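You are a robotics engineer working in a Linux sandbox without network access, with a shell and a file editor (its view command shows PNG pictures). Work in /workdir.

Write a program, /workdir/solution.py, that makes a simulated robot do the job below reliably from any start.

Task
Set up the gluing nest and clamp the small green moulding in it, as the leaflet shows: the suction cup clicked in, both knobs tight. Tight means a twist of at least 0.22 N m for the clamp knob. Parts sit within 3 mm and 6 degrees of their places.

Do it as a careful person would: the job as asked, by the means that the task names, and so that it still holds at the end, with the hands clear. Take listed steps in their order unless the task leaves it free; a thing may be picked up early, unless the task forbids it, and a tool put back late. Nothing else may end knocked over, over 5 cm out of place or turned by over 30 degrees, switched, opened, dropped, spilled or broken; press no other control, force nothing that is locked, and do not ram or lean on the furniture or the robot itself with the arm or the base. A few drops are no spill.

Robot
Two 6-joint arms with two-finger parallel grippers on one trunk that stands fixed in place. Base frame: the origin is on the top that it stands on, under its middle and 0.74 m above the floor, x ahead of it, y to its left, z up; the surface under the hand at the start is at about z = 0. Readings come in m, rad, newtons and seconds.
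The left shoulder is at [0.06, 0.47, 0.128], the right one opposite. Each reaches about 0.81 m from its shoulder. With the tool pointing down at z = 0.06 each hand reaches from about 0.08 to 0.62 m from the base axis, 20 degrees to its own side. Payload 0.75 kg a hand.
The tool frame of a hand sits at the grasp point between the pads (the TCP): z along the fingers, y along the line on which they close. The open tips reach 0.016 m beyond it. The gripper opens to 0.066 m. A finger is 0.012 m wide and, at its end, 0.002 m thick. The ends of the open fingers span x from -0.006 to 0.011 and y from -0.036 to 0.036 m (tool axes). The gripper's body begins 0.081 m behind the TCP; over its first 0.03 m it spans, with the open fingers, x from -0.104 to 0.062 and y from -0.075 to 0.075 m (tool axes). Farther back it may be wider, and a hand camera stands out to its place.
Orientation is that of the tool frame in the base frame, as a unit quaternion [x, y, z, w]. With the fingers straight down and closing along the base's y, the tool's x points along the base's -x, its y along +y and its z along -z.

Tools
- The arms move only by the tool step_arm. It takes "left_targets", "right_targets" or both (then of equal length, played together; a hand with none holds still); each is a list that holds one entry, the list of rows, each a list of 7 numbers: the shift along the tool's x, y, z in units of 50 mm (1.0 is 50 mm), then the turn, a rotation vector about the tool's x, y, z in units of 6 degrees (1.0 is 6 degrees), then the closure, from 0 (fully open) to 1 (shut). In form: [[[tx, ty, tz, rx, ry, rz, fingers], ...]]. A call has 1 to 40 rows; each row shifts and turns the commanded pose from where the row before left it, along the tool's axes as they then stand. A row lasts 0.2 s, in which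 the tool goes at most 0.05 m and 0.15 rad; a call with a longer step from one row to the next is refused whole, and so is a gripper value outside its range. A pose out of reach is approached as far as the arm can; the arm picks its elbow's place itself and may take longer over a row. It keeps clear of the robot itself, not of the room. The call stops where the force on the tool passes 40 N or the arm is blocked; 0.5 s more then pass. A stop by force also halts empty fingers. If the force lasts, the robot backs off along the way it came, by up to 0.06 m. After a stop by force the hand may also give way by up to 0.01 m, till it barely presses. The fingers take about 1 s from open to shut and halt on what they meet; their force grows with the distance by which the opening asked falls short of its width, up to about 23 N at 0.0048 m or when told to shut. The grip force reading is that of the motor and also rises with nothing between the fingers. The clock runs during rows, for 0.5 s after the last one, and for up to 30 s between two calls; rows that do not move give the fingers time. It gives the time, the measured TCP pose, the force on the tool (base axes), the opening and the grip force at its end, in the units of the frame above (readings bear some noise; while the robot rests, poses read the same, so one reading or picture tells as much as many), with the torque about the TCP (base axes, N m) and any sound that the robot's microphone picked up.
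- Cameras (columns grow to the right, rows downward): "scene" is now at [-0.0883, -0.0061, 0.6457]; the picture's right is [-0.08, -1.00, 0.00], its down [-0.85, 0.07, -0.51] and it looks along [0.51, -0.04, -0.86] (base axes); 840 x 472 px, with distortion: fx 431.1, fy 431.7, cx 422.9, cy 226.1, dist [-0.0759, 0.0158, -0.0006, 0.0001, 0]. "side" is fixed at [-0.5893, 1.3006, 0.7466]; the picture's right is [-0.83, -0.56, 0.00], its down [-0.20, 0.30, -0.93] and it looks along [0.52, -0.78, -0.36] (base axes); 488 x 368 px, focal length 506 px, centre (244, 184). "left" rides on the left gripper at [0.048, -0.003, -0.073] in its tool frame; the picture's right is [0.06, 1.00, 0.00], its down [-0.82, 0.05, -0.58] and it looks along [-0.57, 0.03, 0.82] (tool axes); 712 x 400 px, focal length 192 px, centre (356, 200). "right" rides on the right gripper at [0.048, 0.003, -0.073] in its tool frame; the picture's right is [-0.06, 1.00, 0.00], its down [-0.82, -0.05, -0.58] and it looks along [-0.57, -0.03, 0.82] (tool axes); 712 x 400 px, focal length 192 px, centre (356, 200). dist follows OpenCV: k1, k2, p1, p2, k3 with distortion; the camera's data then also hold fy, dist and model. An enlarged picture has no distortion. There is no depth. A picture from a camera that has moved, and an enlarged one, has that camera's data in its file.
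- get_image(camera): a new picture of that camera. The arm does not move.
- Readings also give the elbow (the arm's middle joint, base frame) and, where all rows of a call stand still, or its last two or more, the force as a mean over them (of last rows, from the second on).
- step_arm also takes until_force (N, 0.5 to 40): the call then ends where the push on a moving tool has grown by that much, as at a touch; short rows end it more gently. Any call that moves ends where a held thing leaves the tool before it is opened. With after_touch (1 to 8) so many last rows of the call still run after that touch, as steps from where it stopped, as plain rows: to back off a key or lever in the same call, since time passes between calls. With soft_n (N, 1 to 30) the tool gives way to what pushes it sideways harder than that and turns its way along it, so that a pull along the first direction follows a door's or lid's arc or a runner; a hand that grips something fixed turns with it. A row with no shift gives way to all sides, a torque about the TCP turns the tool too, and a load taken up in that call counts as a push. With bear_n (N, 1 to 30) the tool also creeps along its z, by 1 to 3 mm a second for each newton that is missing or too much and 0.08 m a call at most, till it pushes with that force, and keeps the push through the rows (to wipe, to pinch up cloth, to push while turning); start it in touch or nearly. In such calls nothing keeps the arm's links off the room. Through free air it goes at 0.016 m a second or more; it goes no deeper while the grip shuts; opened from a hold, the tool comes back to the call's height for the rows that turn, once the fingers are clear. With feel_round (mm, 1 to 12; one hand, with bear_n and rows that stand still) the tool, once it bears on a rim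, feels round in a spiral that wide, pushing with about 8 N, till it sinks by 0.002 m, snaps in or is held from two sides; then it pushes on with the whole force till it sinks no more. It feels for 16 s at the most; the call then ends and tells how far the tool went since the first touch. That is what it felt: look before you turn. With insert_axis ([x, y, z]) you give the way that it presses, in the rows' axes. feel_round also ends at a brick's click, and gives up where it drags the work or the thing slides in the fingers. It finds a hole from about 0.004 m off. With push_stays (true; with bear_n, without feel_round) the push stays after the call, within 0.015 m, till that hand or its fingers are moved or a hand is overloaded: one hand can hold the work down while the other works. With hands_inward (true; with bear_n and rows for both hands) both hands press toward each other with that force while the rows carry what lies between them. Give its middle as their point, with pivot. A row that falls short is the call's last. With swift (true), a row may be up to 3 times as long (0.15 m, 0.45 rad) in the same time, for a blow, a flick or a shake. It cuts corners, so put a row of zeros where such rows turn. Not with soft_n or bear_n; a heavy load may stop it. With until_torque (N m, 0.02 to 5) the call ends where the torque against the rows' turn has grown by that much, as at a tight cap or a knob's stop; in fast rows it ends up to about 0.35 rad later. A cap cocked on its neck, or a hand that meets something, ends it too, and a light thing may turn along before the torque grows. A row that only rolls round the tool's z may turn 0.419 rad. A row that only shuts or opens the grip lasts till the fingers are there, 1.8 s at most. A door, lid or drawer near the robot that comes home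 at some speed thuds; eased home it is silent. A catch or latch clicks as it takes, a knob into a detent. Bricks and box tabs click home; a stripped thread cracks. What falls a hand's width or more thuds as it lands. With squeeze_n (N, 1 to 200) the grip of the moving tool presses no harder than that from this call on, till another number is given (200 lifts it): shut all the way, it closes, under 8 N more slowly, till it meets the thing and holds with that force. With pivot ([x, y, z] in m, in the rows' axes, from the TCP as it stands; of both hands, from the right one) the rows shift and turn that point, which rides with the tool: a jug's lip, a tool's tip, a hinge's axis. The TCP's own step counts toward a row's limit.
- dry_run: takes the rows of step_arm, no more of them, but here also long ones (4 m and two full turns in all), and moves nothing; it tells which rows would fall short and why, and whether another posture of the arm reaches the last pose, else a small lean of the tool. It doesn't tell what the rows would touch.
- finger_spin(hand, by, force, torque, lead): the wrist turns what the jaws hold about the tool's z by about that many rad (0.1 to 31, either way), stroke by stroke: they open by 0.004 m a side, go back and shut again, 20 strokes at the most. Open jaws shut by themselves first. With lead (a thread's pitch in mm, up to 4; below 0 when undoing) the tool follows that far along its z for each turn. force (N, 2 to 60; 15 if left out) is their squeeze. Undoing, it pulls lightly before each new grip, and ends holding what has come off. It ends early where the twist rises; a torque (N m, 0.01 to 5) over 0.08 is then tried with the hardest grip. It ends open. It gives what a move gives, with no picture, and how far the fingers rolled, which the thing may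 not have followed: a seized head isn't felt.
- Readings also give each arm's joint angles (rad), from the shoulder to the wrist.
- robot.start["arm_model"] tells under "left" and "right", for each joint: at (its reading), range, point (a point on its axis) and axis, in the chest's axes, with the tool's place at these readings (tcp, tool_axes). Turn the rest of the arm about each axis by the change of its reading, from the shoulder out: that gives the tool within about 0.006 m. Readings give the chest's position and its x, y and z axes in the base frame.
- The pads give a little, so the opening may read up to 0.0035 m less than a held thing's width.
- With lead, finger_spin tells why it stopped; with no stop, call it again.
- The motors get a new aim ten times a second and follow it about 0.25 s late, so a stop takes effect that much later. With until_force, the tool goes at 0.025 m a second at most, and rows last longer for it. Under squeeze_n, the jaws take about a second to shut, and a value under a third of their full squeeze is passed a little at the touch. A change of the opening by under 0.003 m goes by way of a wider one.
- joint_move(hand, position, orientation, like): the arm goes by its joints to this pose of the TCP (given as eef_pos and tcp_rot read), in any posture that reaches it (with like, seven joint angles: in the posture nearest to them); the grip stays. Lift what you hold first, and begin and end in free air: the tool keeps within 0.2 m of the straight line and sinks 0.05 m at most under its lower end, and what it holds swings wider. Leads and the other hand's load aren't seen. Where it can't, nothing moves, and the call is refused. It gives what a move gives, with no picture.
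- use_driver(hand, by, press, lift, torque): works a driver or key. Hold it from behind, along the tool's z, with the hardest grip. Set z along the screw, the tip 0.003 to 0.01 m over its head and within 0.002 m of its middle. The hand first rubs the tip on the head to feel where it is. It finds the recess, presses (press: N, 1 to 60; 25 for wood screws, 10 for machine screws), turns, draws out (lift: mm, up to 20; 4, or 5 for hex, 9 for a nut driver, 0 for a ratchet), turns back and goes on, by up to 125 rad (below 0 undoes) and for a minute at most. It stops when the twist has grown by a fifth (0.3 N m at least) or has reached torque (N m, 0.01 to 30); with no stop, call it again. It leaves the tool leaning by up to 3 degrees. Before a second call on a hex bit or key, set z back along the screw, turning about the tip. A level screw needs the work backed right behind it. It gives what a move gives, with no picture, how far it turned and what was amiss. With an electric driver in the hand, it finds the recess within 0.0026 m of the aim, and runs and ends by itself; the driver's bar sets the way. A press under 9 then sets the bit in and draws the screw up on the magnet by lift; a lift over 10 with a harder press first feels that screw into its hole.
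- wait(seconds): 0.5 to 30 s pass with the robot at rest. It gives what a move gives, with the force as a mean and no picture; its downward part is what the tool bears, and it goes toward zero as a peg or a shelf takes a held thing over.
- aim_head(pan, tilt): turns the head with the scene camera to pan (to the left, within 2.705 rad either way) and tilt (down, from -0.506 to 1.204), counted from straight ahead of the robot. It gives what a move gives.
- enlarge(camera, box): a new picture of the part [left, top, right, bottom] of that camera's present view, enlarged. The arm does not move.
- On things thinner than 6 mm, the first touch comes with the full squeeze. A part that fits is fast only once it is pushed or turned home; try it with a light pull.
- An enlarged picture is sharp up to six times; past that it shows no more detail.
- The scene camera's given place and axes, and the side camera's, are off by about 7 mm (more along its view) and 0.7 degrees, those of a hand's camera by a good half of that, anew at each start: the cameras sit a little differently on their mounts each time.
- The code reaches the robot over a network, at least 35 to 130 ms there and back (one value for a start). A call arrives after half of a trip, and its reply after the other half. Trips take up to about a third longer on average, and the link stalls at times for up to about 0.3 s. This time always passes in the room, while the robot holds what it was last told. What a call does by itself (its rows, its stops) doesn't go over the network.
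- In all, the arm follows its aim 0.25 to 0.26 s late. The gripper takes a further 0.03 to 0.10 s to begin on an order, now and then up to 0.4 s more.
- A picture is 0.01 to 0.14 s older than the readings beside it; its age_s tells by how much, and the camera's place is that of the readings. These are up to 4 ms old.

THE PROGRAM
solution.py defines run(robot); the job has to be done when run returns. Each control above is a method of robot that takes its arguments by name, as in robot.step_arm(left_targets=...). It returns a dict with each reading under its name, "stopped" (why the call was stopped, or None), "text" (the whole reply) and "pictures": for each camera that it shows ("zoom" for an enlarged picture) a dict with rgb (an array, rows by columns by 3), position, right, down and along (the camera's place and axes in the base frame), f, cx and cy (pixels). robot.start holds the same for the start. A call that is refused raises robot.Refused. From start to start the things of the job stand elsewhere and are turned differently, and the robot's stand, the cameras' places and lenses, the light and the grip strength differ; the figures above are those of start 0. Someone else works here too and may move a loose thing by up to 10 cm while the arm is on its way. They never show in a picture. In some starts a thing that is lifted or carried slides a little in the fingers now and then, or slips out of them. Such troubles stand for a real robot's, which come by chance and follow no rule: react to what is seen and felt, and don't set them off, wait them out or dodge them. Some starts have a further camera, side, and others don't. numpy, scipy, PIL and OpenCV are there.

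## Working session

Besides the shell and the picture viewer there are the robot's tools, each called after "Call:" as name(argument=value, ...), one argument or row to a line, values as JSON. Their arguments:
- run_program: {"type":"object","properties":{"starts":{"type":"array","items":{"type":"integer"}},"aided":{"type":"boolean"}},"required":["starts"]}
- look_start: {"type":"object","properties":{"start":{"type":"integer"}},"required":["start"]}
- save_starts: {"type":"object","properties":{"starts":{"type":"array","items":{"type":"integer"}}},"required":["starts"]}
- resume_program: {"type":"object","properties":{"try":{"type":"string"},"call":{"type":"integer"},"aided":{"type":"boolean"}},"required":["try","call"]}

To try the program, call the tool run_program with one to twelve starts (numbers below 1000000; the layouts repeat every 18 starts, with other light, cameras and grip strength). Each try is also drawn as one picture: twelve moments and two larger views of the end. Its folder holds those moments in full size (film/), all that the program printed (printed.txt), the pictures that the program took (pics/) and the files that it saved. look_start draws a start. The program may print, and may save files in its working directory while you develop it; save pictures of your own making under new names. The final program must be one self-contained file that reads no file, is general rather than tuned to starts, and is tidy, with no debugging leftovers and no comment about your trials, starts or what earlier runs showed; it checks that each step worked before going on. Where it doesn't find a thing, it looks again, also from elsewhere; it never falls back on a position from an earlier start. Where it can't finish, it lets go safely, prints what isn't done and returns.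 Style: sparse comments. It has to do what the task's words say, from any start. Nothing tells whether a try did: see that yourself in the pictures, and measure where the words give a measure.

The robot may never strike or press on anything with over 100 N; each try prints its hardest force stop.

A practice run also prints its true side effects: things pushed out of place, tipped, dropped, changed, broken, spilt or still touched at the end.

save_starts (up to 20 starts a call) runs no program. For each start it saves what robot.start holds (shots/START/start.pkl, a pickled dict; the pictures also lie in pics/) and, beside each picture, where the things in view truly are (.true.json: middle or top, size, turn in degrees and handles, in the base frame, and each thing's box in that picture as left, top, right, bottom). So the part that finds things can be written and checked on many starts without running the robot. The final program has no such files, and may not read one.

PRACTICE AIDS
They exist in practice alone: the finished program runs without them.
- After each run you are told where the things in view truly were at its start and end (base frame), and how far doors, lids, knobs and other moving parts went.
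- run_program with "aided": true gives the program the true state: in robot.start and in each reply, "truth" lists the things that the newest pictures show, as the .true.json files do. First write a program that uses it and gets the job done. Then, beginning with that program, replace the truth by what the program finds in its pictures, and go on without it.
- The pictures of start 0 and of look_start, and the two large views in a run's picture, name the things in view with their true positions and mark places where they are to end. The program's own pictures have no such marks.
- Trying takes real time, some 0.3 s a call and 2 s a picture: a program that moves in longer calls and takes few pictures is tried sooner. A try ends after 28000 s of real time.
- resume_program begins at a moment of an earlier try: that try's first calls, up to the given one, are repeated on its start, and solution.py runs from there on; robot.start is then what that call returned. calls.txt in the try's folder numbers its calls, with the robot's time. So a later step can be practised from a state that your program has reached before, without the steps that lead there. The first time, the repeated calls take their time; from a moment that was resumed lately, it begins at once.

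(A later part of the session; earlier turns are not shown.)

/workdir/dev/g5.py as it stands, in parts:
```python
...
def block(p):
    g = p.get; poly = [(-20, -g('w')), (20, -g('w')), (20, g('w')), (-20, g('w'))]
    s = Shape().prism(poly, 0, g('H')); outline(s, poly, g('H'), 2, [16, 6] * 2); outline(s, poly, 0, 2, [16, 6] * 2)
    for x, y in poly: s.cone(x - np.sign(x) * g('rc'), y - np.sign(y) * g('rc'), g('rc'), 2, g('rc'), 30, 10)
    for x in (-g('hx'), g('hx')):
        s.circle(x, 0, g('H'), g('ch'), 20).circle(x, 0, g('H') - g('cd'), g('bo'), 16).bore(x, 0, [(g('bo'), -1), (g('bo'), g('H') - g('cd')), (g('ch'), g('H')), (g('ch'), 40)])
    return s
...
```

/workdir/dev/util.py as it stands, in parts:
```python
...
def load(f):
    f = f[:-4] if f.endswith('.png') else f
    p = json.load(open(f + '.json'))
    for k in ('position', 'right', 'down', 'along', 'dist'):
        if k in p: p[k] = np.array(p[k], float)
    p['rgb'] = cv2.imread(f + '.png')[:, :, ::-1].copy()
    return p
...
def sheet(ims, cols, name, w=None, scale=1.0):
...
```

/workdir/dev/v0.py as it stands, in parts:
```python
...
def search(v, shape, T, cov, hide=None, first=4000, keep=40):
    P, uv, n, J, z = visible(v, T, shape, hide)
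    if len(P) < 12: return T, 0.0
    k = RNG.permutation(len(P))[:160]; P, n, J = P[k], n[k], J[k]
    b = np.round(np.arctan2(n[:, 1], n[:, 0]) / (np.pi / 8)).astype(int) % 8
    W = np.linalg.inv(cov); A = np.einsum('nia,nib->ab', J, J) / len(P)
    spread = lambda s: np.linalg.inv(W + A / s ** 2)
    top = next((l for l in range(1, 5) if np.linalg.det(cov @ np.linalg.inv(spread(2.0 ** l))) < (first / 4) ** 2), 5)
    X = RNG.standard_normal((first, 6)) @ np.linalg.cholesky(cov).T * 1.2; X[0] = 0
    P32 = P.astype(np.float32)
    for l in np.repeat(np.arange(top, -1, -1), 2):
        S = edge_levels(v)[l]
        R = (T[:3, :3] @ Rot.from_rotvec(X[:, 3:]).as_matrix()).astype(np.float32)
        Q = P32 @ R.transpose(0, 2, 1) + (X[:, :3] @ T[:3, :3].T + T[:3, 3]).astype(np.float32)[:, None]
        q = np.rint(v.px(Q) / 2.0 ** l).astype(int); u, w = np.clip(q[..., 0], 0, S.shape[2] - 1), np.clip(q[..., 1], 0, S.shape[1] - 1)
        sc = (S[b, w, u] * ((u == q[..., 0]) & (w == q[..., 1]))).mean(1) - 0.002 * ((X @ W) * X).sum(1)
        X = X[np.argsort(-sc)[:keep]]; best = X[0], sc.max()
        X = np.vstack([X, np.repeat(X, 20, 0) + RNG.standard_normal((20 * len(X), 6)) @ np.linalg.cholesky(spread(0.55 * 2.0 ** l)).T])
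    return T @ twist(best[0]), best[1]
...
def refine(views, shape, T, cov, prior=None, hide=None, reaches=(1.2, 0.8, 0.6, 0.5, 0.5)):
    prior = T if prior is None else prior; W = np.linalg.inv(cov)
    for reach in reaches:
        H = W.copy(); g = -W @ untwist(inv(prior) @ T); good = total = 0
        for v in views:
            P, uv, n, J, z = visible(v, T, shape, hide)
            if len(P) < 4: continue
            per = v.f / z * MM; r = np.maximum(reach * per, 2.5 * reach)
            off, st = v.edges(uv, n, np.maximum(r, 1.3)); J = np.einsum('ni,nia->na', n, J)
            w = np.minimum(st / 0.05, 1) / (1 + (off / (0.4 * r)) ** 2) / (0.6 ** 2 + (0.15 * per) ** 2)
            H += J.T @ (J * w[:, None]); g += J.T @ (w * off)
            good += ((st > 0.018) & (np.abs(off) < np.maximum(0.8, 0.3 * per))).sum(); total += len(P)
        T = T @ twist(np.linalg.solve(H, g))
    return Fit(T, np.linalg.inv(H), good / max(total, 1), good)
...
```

View /workdir/pics/a.png

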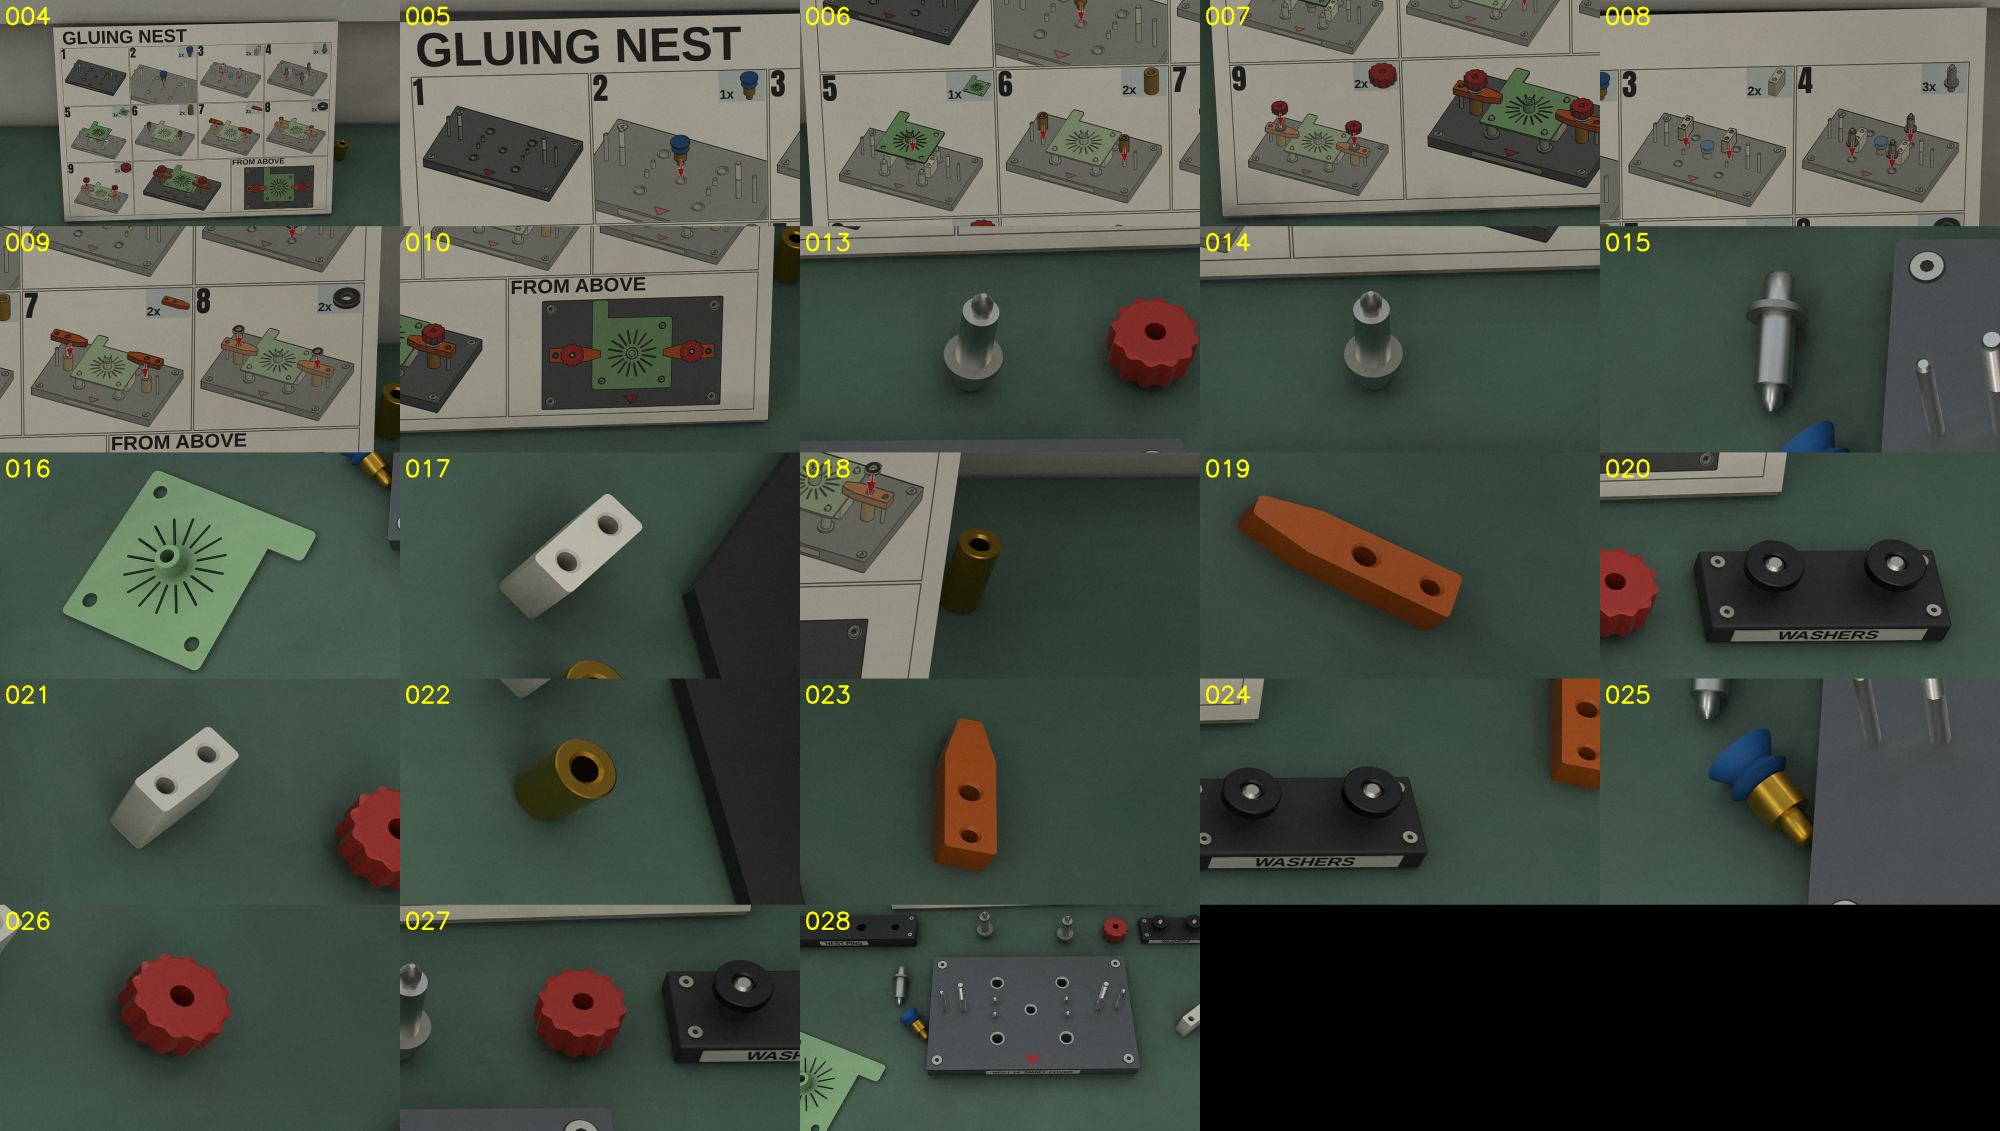

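View /workdir/pics/b.png

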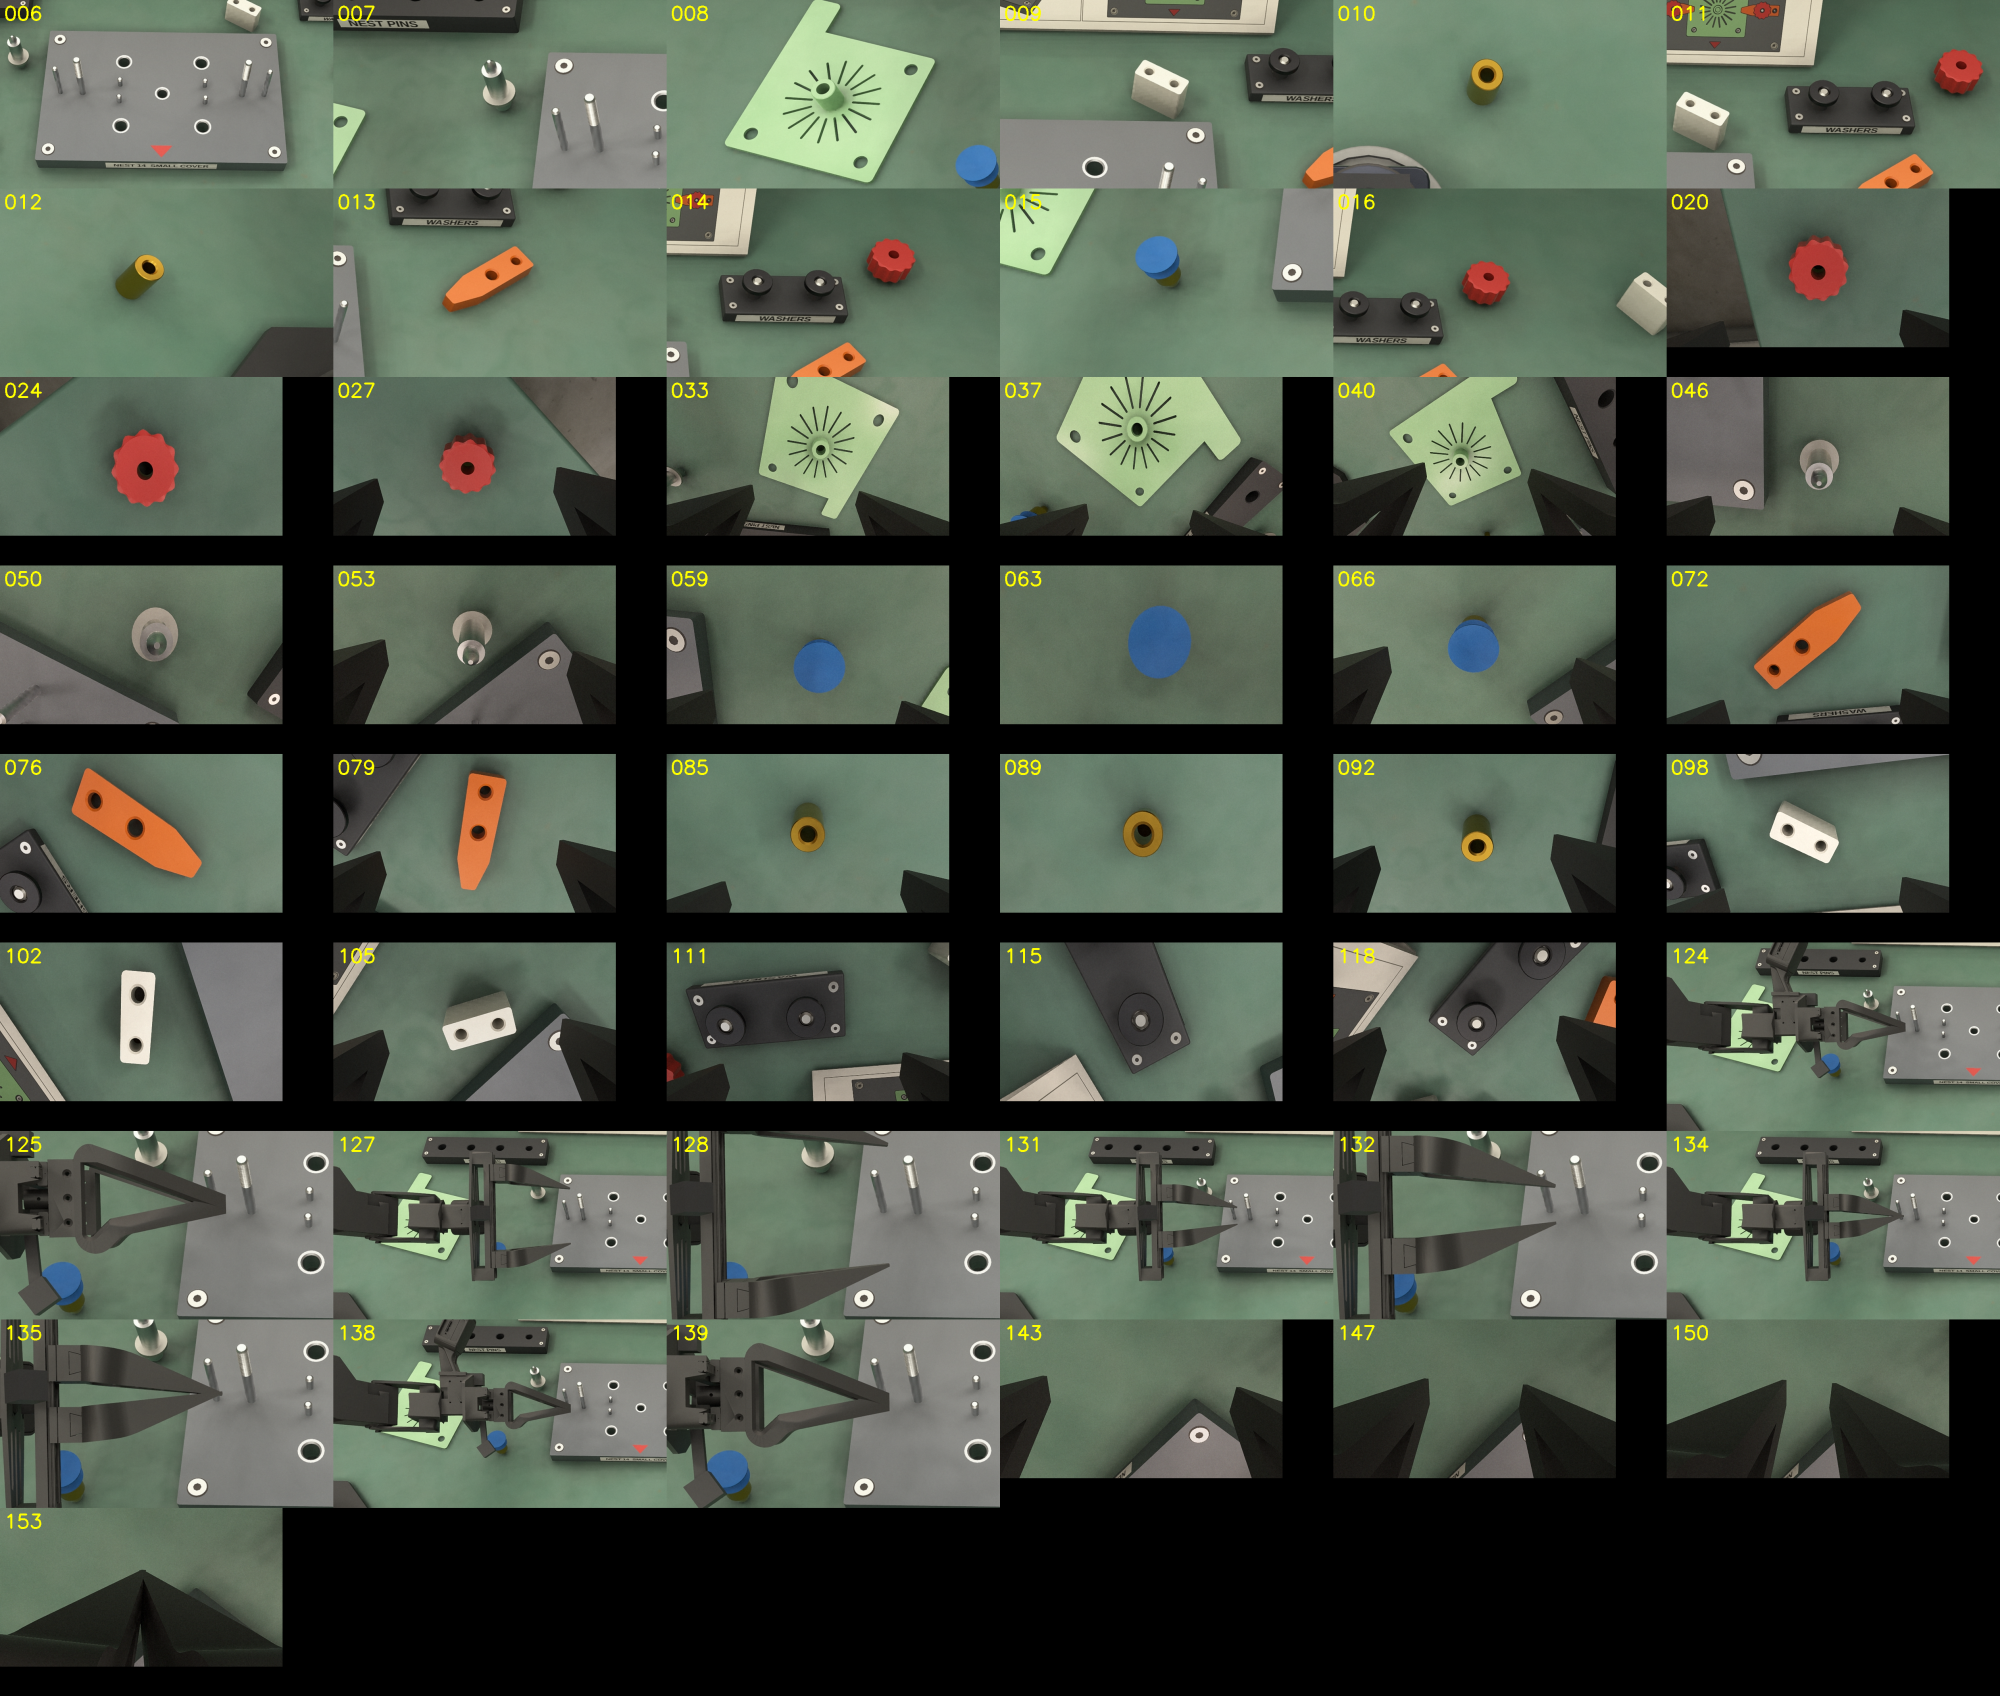

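```bash
mkdir -p /workdir/src; cd /workdir/src; cat > a_geom.py <<'EOF'
"""Sets up the gluing nest and clamps the moulding in it, in the order of the leaflet."""
import itertools

import cv2
import numpy as np
from scipy.spatial.transform import Rotation

MM = 1e-3
DEG = np.pi / 180
RNG = np.random.default_rng(0)
norm = np.linalg.norm


# Geometry: poses are 4 x 4 matrices, twists are (shift, rotation vector).

def rotv(v):
    a = float(norm(v))
    if a < 1e-12:
        return np.eye(3)
    x, y, z = np.asarray(v) / a
    K = np.array([[0, -z, y], [z, 0, -x], [-y, x, 0]])
    return np.eye(3) + np.sin(a) * K + (1 - np.cos(a)) * K @ K


def rot_x(a):
    c, s = np.cos(a), np.sin(a)
    return np.array([[1, 0, 0], [0, c, -s], [0, s, c]])


def rot_y(a):
    c, s = np.cos(a), np.sin(a)
    return np.array([[c, 0, s], [0, 1, 0], [-s, 0, c]])


def rot_z(a):
    c, s = np.cos(a), np.sin(a)
    return np.array([[c, -s, 0], [s, c, 0], [0, 0, 1]])


def frame(R=None, p=None):
    T = np.eye(4)
    if R is not None:
        T[:3, :3] = R
    if p is not None:
        T[:3, 3] = p
    return T


def inv(T):
    return frame(T[:3, :3].T, -T[:3, :3].T @ T[:3, 3])


def apply(T, P):
    return np.asarray(P) @ T[:3, :3].T + T[:3, 3]


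def shifted(T, d):
    return frame(T[:3, :3], T[:3, 3] + d)


def raised(T, height):
    return shifted(T, [0, 0, height])


def twist(x):
    return frame(rotv(x[3:]), x[:3])


def untwist(T):
    return np.r_[T[:3, 3], Rotation.from_matrix(T[:3, :3]).as_rotvec()]


def adjoint(T):
    R, p = T[:3, :3], T[:3, 3]
    return np.block([[R, np.cross(p, R.T).T], [np.zeros((3, 3)), R]])


def between(A, B, u):
    turn = untwist(inv(A) @ B)[3:]
    return frame(A[:3, :3] @ rotv(turn * u), A[:3, 3] + u * (B[:3, 3] - A[:3, 3]))


def angle(a, b):
    return float(np.arctan2(norm(np.cross(a, b)), np.dot(a, b)))


def spread(mm, deg):
    return np.diag(np.r_[np.broadcast_to(mm, 3) * MM, np.broadcast_to(deg, 3) * DEG] ** 2)


def spread_at(T, about, mm, deg):
    """A spread given along the axes of the frame `about`, as seen from the pose T."""
    A = adjoint(inv(T) @ about)
    return A @ spread(mm, deg) @ A.T


DOWN = np.diag([-1.0, 1.0, -1.0])
UP = np.array([0.0, 0.0, 1.0])
EOF
cat > b_shape.py <<'EOF'


class Shape:
    """Edges and solids of a thing. Sizes are given in mm, with z as its main axis."""

    def __init__(self):
        self.curves, self.flanks, self.rounds, self.hulls, self.bores, self.skin = [], [], [], [], [], []

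    def circle(self, x, y, z, r, n=24):
        a = np.linspace(0, 2 * np.pi, n, endpoint=False) + 0.1 * r
        c, s, o = np.cos(a), np.sin(a), np.zeros(n)
        self.curves.append((np.c_[x + r * c, y + r * s, o + z] * MM, np.c_[-s, c, o]))
        return self

    def line(self, a, b, n):
        a, b = np.array(a, float), np.array(b, float)
        u = (np.arange(n)[:, None] + 0.5) / n
        self.curves.append(((a + u * (b - a)) * MM, np.tile((b - a) / norm(b - a), (n, 1))))
        return self

    def outline(self, poly, z, corner, gap):
        poly = np.array(poly, float)
        for a, b in zip(poly, np.roll(poly, -1, 0)):
            d = (b - a) / norm(b - a) * corner
            self.line((*(a + d), z), (*(b - d), z), max(3, int(norm(b - a) / gap)))
        return self

    def flank(self, x, y, a, b, n):
        """The outline of a cone between the (radius, height) pairs a and b."""
        u = (np.arange(n) + 0.5) / n
        (r0, z0), (r1, z1) = a, b
        sizes = np.c_[np.tile([x, y], (n, 1)), r0 + u * (r1 - r0), z0 + u * (z1 - z0)] * MM
        self.flanks.append(np.c_[sizes, np.full(n, (r1 - r0) / (z1 - z0))])
        return self

    def lathe(self, x, y, profile):
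        for (r0, z0), (r1, z1) in zip(profile, profile[1:]):
            if z1 > z0:
                self.rounds.append(np.array([x, y, r0, z0, r1, z1]) * MM)
                for u in np.linspace(0, 1, int((z1 - z0) / 7) + 2):
                    r = r0 + u * (r1 - r0)
                    a = np.linspace(0, 2 * np.pi, max(4, int(r * 1.2)), endpoint=False)
                    self.skin.append(np.c_[x + r * np.cos(a), y + r * np.sin(a), a * 0 + z0 + u * (z1 - z0)] * MM)
        return self

    def loft(self, low, high, gap=7.0):
        """The convex solid between two polygons in space."""
        low, high = np.array(low, float) * MM, np.array(high, float) * MM
        middle = np.r_[low, high].mean(0)
        faces = [low[:3], high[:3]] + [(a, b, c) for a, b, c in zip(low, np.roll(low, -1, 0), high)]
        normals = np.array([np.cross(b - a, c - a) for a, b, c in faces])
        points = np.array([f[0] for f in faces])
        normals *= (np.sign(((points - middle) * normals).sum(1)) / norm(normals, axis=1))[:, None]
        self.hulls.append((normals, (normals * points).sum(1)))
        for u in np.linspace(0, 1, int(norm(high - low, axis=1).max() / (gap * MM)) + 2):
            ring = low + u * (high - low)
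            for a, b in zip(ring, np.roll(ring, -1, 0)):
                self.skin.append(np.linspace(a, b, int(norm(b - a) / (gap * MM)) + 1, endpoint=False))
        return self

    def prism(self, poly, z0, z1, gap=7.0):
        return self.loft([(*p, z0) for p in poly], [(*p, z1) for p in poly], gap)

    def box(self, x0, x1, y0, y1, z0, z1, gap=7.0):
        return self.prism([(x0, y0), (x1, y0), (x1, y1), (x0, y1)], z0, z1, gap)

    def hole(self, x, y, z0, z1, r, mouth, depth=1.25):
        """A through hole with chamfered mouths."""
        for z, d in ((z0, depth), (z1, -depth)):
            self.circle(x, y, z, mouth, 20).circle(x, y, z + d, r, 16)
        profile = [(mouth, z0 - 1), (mouth, z0), (r, z0 + depth), (r, z1 - depth), (mouth, z1), (mouth, z1 + 1)]
        self.bores.append((x * MM, y * MM, np.array(profile) * MM))
        return self

    def finish(self):
        self.points = np.vstack(self.skin)
        self.rounds = np.reshape(self.rounds, (-1, 6))
        self.middle = (self.points.min(0) + self.points.max(0)) / 2
        self.radius = norm(self.points - self.middle, axis=1).max()
        self.low, self.high = self.points.min(0) - MM, self.points.max(0) + MM
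        return self

    def distance(self, P):
        """A lower bound of the distance from the solids, below zero inside. Holes count as filled."""
        d = np.full(len(P), 1.0)
        if len(self.rounds):
            x, y, r0, z0, r1, z1 = self.rounds.T[:, :, None]
            r = r0 + np.clip((P[:, 2] - z0) / (z1 - z0), 0, 1) * (r1 - r0)
            d = np.maximum(np.hypot(P[:, 0] - x, P[:, 1] - y) - r, np.maximum(z0 - P[:, 2], P[:, 2] - z1)).min(0)
        for normals, offsets in self.hulls:
            d = np.minimum(d, (normals @ P.T - offsets[:, None]).max(0))
        return d

    def hides(self, P, eye, grow=-0.15 * MM):
        """Which of the points P this shape hides from the eye."""
        ray = eye - P
        length = norm(ray, axis=1)
        ray /= length[:, None]
        with np.errstate(divide='ignore', invalid='ignore'):
            a, b = (self.low - grow - P) / ray, (self.high + grow - P) / ray
        enter, leave = np.maximum(np.fmin(a, b).max(1), 0.5 * MM), np.minimum(np.fmax(a, b).min(1), length)
        crossing = np.flatnonzero(leave > enter)
        hidden = np.zeros(len(P), bool)
        if len(crossing):
            t = enter[crossing, None] + (leave - enter)[crossing, None] * np.linspace(0, 1, 36) ** 1.5
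            Q = (P[crossing, None] + t[..., None] * ray[crossing, None]).reshape(-1, 3)
            inside = np.flatnonzero(self.distance(Q) < grow)
            for x, y, profile in self.bores:
                z = Q[inside, 2]
                r = np.interp(z, profile[:, 1], profile[:, 0], 0, 0)
                inside = inside[np.hypot(Q[inside, 0] - x, Q[inside, 1] - y) > r - grow]
            hidden[crossing[inside // t.shape[1]]] = True
        return hidden

    def edges(self, eye):
        """Points and tangents of the edges that may be seen from the eye."""
        P, T = [np.vstack(a) for a in zip(*self.curves)]
        if self.flanks:
            x, y, r, z, k = np.vstack(self.flanks).T
            c = (r - k * (z - eye[2])) / np.maximum(np.hypot(eye[0] - x, eye[1] - y), 1e-6)
            seen = np.abs(c) < 0.97
            for side in (1, -1):
                a = np.arctan2(eye[1] - y, eye[0] - x) + side * np.arccos(np.clip(c, -1, 1))
                P = np.vstack([P, np.c_[x + r * np.cos(a), y + r * np.sin(a), z][seen]])
                T = np.vstack([T, np.c_[k * np.cos(a), k * np.sin(a), np.ones(len(a))][seen]])
        return P, T
EOF
cat > c_vision.py <<'EOF'


class View:
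    """A picture without distortion, with the pose of its camera."""

    def __init__(self, picture, mount):
        axes = np.array([picture['right'], picture['down'], picture['along']], float).T
        self.read = frame(Rotation.from_matrix(axes).as_matrix(), picture['position'])
        self.pose = mount(self.read)
        self.rgb = np.asarray(picture['rgb'])
        self.f, self.centre = picture['f'], np.array([picture['cx'], picture['cy']]) - 0.5
        self.size = np.array(self.rgb.shape[1::-1])
        self.tones = cv2.GaussianBlur(np.sqrt(self.rgb.astype(np.float32) / 255), (0, 0), 0.7)
        self.levels = None

    def project(self, Q):
        return self.f * Q[..., :2] / np.maximum(Q[..., 2:], 1e-3) + self.centre

    def pixel(self, P):
        return self.project(apply(inv(self.pose), P))

    def ground(self, uv, z):
        ray = np.c_[(np.reshape(uv, (-1, 2)) - self.centre) / self.f, np.ones(np.size(uv) // 2)] @ self.pose[:3, :3].T
        return self.pose[:3, 3] + ray * (z - self.pose[2, 3]) / np.minimum(ray[:, 2:], -1e-3)

    def within(self, uv, border=3):
        return ((uv > border) & (uv < self.size - 1 - border)).all(-1)

    def sample(self, image, uv):
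        uv = uv.astype(np.float32)
        return cv2.remap(image, uv[..., 0], uv[..., 1], cv2.INTER_LINEAR, borderMode=cv2.BORDER_REPLICATE)

    def nearest_edges(self, uv, normals, reach):
        """Offset and strength of the best edge along each normal."""
        k = int(np.ceil(2 * reach.max())) + 3
        d = np.arange(-k, k + 1) * 0.5
        along = normals[:, ::-1] * [1, -1]
        line = uv[:, None] + d[None, :, None] * normals[:, None]
        tones = sum(self.sample(self.tones, line + o * along[:, None]) for o in (-1.5, 0, 1.5))
        g = norm(tones[:, 2:] - tones[:, :-2], axis=2) / 3
        d, a, b, c, r = d[2:-2], g[:, :-2], g[:, 1:-1], g[:, 2:], reach[:, None]
        value = np.where((b >= a) & (b > c) & (np.abs(d) <= r) & (b > 0.012), np.sqrt(b) * np.exp(-(d / r) ** 2), 0)
        i, j = np.arange(len(uv)), value.argmax(1)
        a, b, c, found = a[i, j], b[i, j], c[i, j], value[i, j] > 0
        offset = d[j] + 0.25 * (a - c) / np.minimum(a - 2 * b + c, -1e-9)
        return np.where(found, offset, 0), np.where(found, b, 0)

    def edge_level(self, level):
        """Edge strength in eight directions, at a scale of 2 ** level."""
        if self.levels is None:
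            gx, gy = (cv2.Sobel(self.tones, cv2.CV_32F, a, 1 - a, scale=0.125) for a in (1, 0))
            a, b = (cv2.GaussianBlur(t.sum(2), (0, 0), 0.8) for t in (gx * gx - gy * gy, 2 * gx * gy))
            power = np.hypot(a, b) + 1e-12
            m = np.maximum(np.sqrt(power) - 2 * np.sqrt(np.median(power[::3, ::3])), 0)
            turns = np.arange(8, dtype=np.float32) * np.float32(np.pi / 4)
            maps = [m / (m + 0.02) * np.maximum((a * np.cos(t) + b * np.sin(t)) / power, 0) ** 2 for t in turns]
            self.levels = []
            for _ in range(6):
                S = np.array([cv2.GaussianBlur(e, (0, 0), 0.8) for e in maps])
                self.levels.append(S - 0.6 * S.mean(0))
                maps = [cv2.dilate(e, np.ones((3, 3)))[::2, ::2] for e in maps]
        return self.levels[level]

    def visible(self, shape, T, blockers=()):
        """Seen edge points of a shape at the pose T: points, pixels, normals, pixel Jacobians, depths."""
        C = inv(self.pose) @ T
        eye = inv(C)[:3, 3]
        P, tangents = shape.edges(eye)
        Q = apply(C, P)
        seen = np.flatnonzero((Q[:, 2] > 0.02) & self.within(self.project(Q)))
        seen = seen[~shape.hides(P[seen], eye)]
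        for other, pose in blockers:
            rel = inv(pose) @ T
            seen = seen[~other.hides(apply(rel, P[seen]), apply(rel, eye), getattr(other, 'halo', -0.15 * MM))]
        P, Q = P[seen], Q[seen]
        uv = self.project(Q)
        t = self.project(Q + 1e-4 * tangents[seen] @ C[:3, :3].T) - uv
        t /= norm(t, axis=1)[:, None] + 1e-12
        D = np.zeros((len(P), 2, 3))
        D[:, 0, 0] = D[:, 1, 1] = 1
        D[:, :, 2] = -Q[:, :2] / Q[:, 2:]
        D = (D * (self.f / Q[:, 2])[:, None, None]) @ C[:3, :3]
        return P, uv, t[:, ::-1] * [1, -1], np.concatenate([D, np.cross(P[:, None], D)], 2), Q[:, 2]


class Fit:
    """A fitted pose, what the pictures alone tell of it, and the share and count of edge points found."""

    def __init__(self, pose, info, share, count):
        self.pose, self.info, self.share, self.count = pose, info, share, count


def search(view, shape, T, cov, blockers=(), tries=4000):
    """Coarse-to-fine random search for the pose near T that lays the most edges on the picture's."""
    P, _, normals, J, _ = view.visible(shape, T, blockers)
    if len(P) < 12:
        return T, 0.0
    some = RNG.permutation(len(P))[:160]
    P, normals, J = P[some].astype(np.float32), normals[some], J[some]
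    bins = np.round(np.arctan2(normals[:, 1], normals[:, 0]) / (np.pi / 8)).astype(int) % 8
    W, A = np.linalg.inv(cov), np.einsum('nia,nib->ab', J, J) / len(P)
    C = inv(view.pose) @ T
    top = next((k for k in range(1, 5) if np.linalg.det(cov @ (W + A / 4.0 ** k)) < (tries / 4) ** 2), 5)
    X = RNG.standard_normal((tries, 6)) @ np.linalg.cholesky(cov).T * 1.2
    X[0] = 0
    for level in np.repeat(np.arange(top, -1, -1), 2):
        S = view.edge_level(level)
        R = (C[:3, :3] @ Rotation.from_rotvec(X[:, 3:]).as_matrix()).astype(np.float32)
        Q = P @ R.transpose(0, 2, 1) + apply(C, X[:, :3]).astype(np.float32)[:, None]
        q = np.rint(view.project(Q) / 2.0 ** level).astype(int)
        u, v = np.clip(q[..., 0], 0, S.shape[2] - 1), np.clip(q[..., 1], 0, S.shape[1] - 1)
        score = (S[bins, v, u] * ((u == q[..., 0]) & (v == q[..., 1]))).mean(1) - 0.002 * ((X @ W) * X).sum(1)
        X = X[np.argsort(-score)[:40]]
        step = np.linalg.cholesky(np.linalg.inv(W + A / (0.55 * 2.0 ** level) ** 2))
        X = np.vstack([X, np.repeat(X, 20, 0) + RNG.standard_normal((20 * len(X), 6)) @ step.T])
    return T @ twist(X[0]), score.max()


def refine(views, shape, T, cov, prior, blockers=()):
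    W = np.linalg.inv(cov)
    for reach in (1.2, 0.8, 0.6, 0.5, 0.5):
        H, g, found, total = np.zeros((6, 6)), -W @ untwist(inv(prior) @ T), 0, 0
        for view in views:
            P, uv, normals, J, depth = view.visible(shape, T, blockers)
            if len(P) < 4:
                continue
            per_mm = view.f / depth * MM
            r = reach * np.maximum(per_mm, 2.5)
            offset, strength = view.nearest_edges(uv, normals, np.maximum(r, 1.3))
            J = np.einsum('ni,nia->na', normals, J)
            w = np.minimum(strength / 0.05, 1) / (1 + (offset / (0.4 * r)) ** 2) / (0.36 + (0.15 * per_mm) ** 2)
            H += J.T @ (J * w[:, None])
            g += J.T @ (w * offset)
            found += ((strength > 0.018) & (np.abs(offset) < np.maximum(0.8, 0.3 * per_mm))).sum()
            total += len(P)
        T = T @ twist(np.linalg.solve(H + W, g))
    return Fit(T, H, found / max(total, 1), found)


def locate(views, shape, T, cov, blockers=(), rounds=1):
    fits = (refine(views, shape, search(views[0], shape, T, cov, blockers)[0], cov, T, blockers) for _ in range(rounds))
    return max(fits, key=lambda fit: fit.share * np.sqrt(fit.count))
EOF
cat > d_models.py <<'EOF'


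# The things, measured in mm. A part's origin is the middle of its lower end.

PLATE_TOP = 20 * MM


def plate_shape():
    s = Shape().box(-85, 85, -135, 135, -20, -0.1, 40).outline([(-85, -135), (85, -135), (85, 135), (-85, 135)], 0, 5, 5)
    s.outline([(-66, 12.2), (-66, -12.2), (-80.2, 0)], 0.2, 1, 2.5)
    for sx, sy in itertools.product((1, -1), (1, -1)):
        s.circle(42 * sx, 45 * sy, 0, 9.5, 30).hole(42 * sx, 45 * sy, -30, 0, 6.25, 7.25, 1.5)
        s.circle(72 * sx, 122 * sy, 1, 6.5).circle(11 * sx, 48 * sy, 12, 1.8, 10)
        s.lathe(11 * sx, 48 * sy, [(3, 0), (3, 10.8), (1.8, 12)]).flank(11 * sx, 48 * sy, (2.9, 2), (2.9, 8), 3)
    for side in (1, -1):
        s.lathe(0, 90 * side, [(3.9, 0), (3.9, 64.5), (3, 65.7)]).circle(0, 90 * side, 65.7, 3, 16)
        s.lathe(0, 115 * side, [(3, 0), (3, 48.2), (1.8, 49.4)]).circle(0, 115 * side, 49.4, 1.8, 12)
        s.flank(0, 90 * side, (3.87, 5), (3.87, 62), 20).flank(0, 115 * side, (3, 5), (3, 44), 14)
    return s.circle(0, 0, 0, 8.5, 30).hole(0, 0, -30, 0, 5.2, 6.2, 1.5).finish()


def turned_shape(profile, rims, flanks):
    s = Shape().lathe(0, 0, profile)
    for r, z in rims:
        s.circle(0, 0, z, r, 30 if r > 6 else 16)
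    for a, b, n in flanks:
        s.flank(0, 0, a, b, n)
    return s


def pin_shape():
    profile = [(4.2, 0), (6, 1.8), (6, 13.8), (12, 13.8), (12, 16.8), (7.15, 16.8), (7.15, 46.2), (4.15, 46.2),
               (4.15, 52.3), (1.2, 56.5)]
    rims = [(4.2, 0), (12, 13.8), (12, 16.8), (7.15, 16.8), (7.15, 46.2), (4.15, 46.2), (1.2, 56.5)]
    flanks = [((6, 2), (6, 13), 6), ((7.15, 18), (7.15, 45), 16), ((4.15, 47), (4.15, 52), 4), ((4.15, 52.3), (1.2, 56.5), 4)]
    return turned_shape(profile, rims, flanks).finish()


def cup_shape():
    profile = [(2.9, 0), (4.9, 2), (4.9, 12.2), (8.8, 12.2), (8.8, 26.6), (12.5, 31), (8.8, 35.3), (14, 42.4), (14, 43.5)]
    rims = [(2.9, 0), (8.8, 12.2), (8.8, 26.6), (12.5, 31), (14, 43.5)]
    flanks = [((4.9, 3), (4.9, 11.5), 6), ((8.8, 13), (8.8, 25.6), 8)]
    return turned_shape(profile, rims, flanks + [(a, b, 4) for a, b in zip(profile[4:7], profile[5:8])]).finish()


def ring_shape(r, height):
    flanks = [((r, 1), (r, height - 1), max(2, height // 2))]
    s = turned_shape([(r, 0), (r, height)], [(r - 0.15, 0.15), (r - 0.15, height - 0.15)], flanks)
    return s.hole(0, 0, 0, height, 4.45, 5.7).finish()


def block_shape():
    poly = [(-20, -8), (20, -8), (20, 8), (-20, 8)]
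    s = Shape().prism([(-20, -6.5), (-18.5, -8), (18.5, -8), (20, -6.5), (20, 6.5), (18.5, 8), (-18.5, 8), (-20, 6.5)], 0, 32)
    s.outline(poly, 0, 2, 2.5).outline(poly, 32, 2, 2.5)
    for x, y in poly:
        s.flank(x - 2.5 * np.sign(x), y - 2.5 * np.sign(y), (2.5, 2), (2.5, 30), 10)
    return s.hole(-11, 0, 0, 32, 3.3, 4.6).hole(11, 0, 0, 32, 3.3, 4.6).finish()


def strap_shape():
    poly = [(-34, -11), (20, -11), (43, -5), (43, 5), (20, 11), (-34, 11)]
    s = Shape().prism(poly, 0, 12).outline(poly, 0, 2, 2.7).outline(poly, 12, 2, 2.7)
    return s.hole(0, 0, 0, 12, 4.45, 5.65).hole(-25, 0, 0, 12, 3.5, 4.75).finish()


def moulding_shape():
    poly = [(-56, -60), (56, -60), (56, 36), (84, 36), (84, 60), (-56, 60)]
    s = Shape().box(-56, 56, -60, 60, 0, 3).box(55, 84, 36, 60, 0, 3).outline(poly, 3, 5, 4).outline(poly, 0, 5, 8)
    for x, y in ((-42, 45), (-42, -45), (42, -45)):
        s.hole(x, y, 0, 3, 5.05, 5.1, 0.05)
    s.lathe(0, 0, [(9, 1), (9, 21)]).flank(0, 0, (9, 5), (9, 19), 8)
    return s.circle(0, 0, 21, 8.6, 30).circle(0, 0, 21, 4.8).finish()


def knob_shape():
    s = Shape().lathe(0, 0, [(9, 0), (9, 8), (17, 8), (17, 23)]).circle(0, 0, 23, 4.35)
    s.circle(0, 0, 23, 17, 48).circle(0, 0, 8, 17, 48).flank(0, 0, (17.6, 9), (17.6, 22), 6)
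    return s.finish()


def finger_shape():
    """The finger on the tool's +y side, with its tip's inner face at y = 0."""
    tip = [(-2.2, 0, 16), (7.8, 0, 16), (7.8, 1.8, 16), (-2.2, 1.8, 16)]
    root = [(-26, 6.7, -51), (20.5, 6.7, -51), (20.5, 33, -51), (-26, 33, -51)]
    foot = [(-26, 8, -81), (22, 8, -81), (22, 36, -81), (-26, 36, -81)]
    return Shape().loft(tip, root, 5).loft(root, foot, 10).finish()
EOF
cd ../dev; cat > core.py <<'EOF'
import glob as _g, os as _o
for _f in sorted(_g.glob('/workdir/src/[a-y]_*.py')): exec(compile(open(_f).read(), _f, 'exec'))
from util import load, sheet, runlog, json, pickle, glob
np.set_printoptions(precision=4, suppress=True, linewidth=170)
def dots(v, P, im=None, col=(255, 0, 255), scale=1, r=14):
    if im is None: im = cv2.resize(v.rgb, None, fx=scale, fy=scale, interpolation=cv2.INTER_CUBIC)
    for u in (v.pixel(P) + 0.5) * scale - 0.5:
        if abs(u).max() < 5000: cv2.circle(im, (int(u[0] * 16), int(u[1] * 16)), r, col, -1, cv2.LINE_AA, 4)
    return im
def draw(v, shape, T, im=None, col=(255, 0, 255), scale=1, blockers=()):
    return dots(v, apply(T, v.visible(shape, T, blockers)[0]), im, col, scale)
EOF
cat > b1.py <<'EOF'
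from core import *
import time
PL = plate_shape()
same = lambda T: T
v = View(load('../runs/005_start0/pics/006_zoom.png'), same)
t0 = time.time(); P0 = frame(p=[0.30, 0, 0.02]); F = locate([v], PL, P0, spread(10, 0.8)); print(F.share, F.count, untwist(F.pose), time.time() - t0)
fix = lambda T: P0 @ inv(F.pose) @ T
ims = []
def g(v, uv, z): print((v.ground(np.array(uv, float), z * MM) * 1000).round(1).tolist())
for n in ('006', '014', '124', '127'):
    v = View(load(f'../runs/005_start0/pics/{n}_zoom.png'), fix); im = draw(v, PL, P0); ims.append(im)
sheet(ims, 2, '../pics/a.png')
EOF
python3 b1.py
```

```text
0.9296254256526674 819 [ 0.296   0.0065  0.0191  0.013  -0.0129 -0.0085] 0.18188714981079102
```

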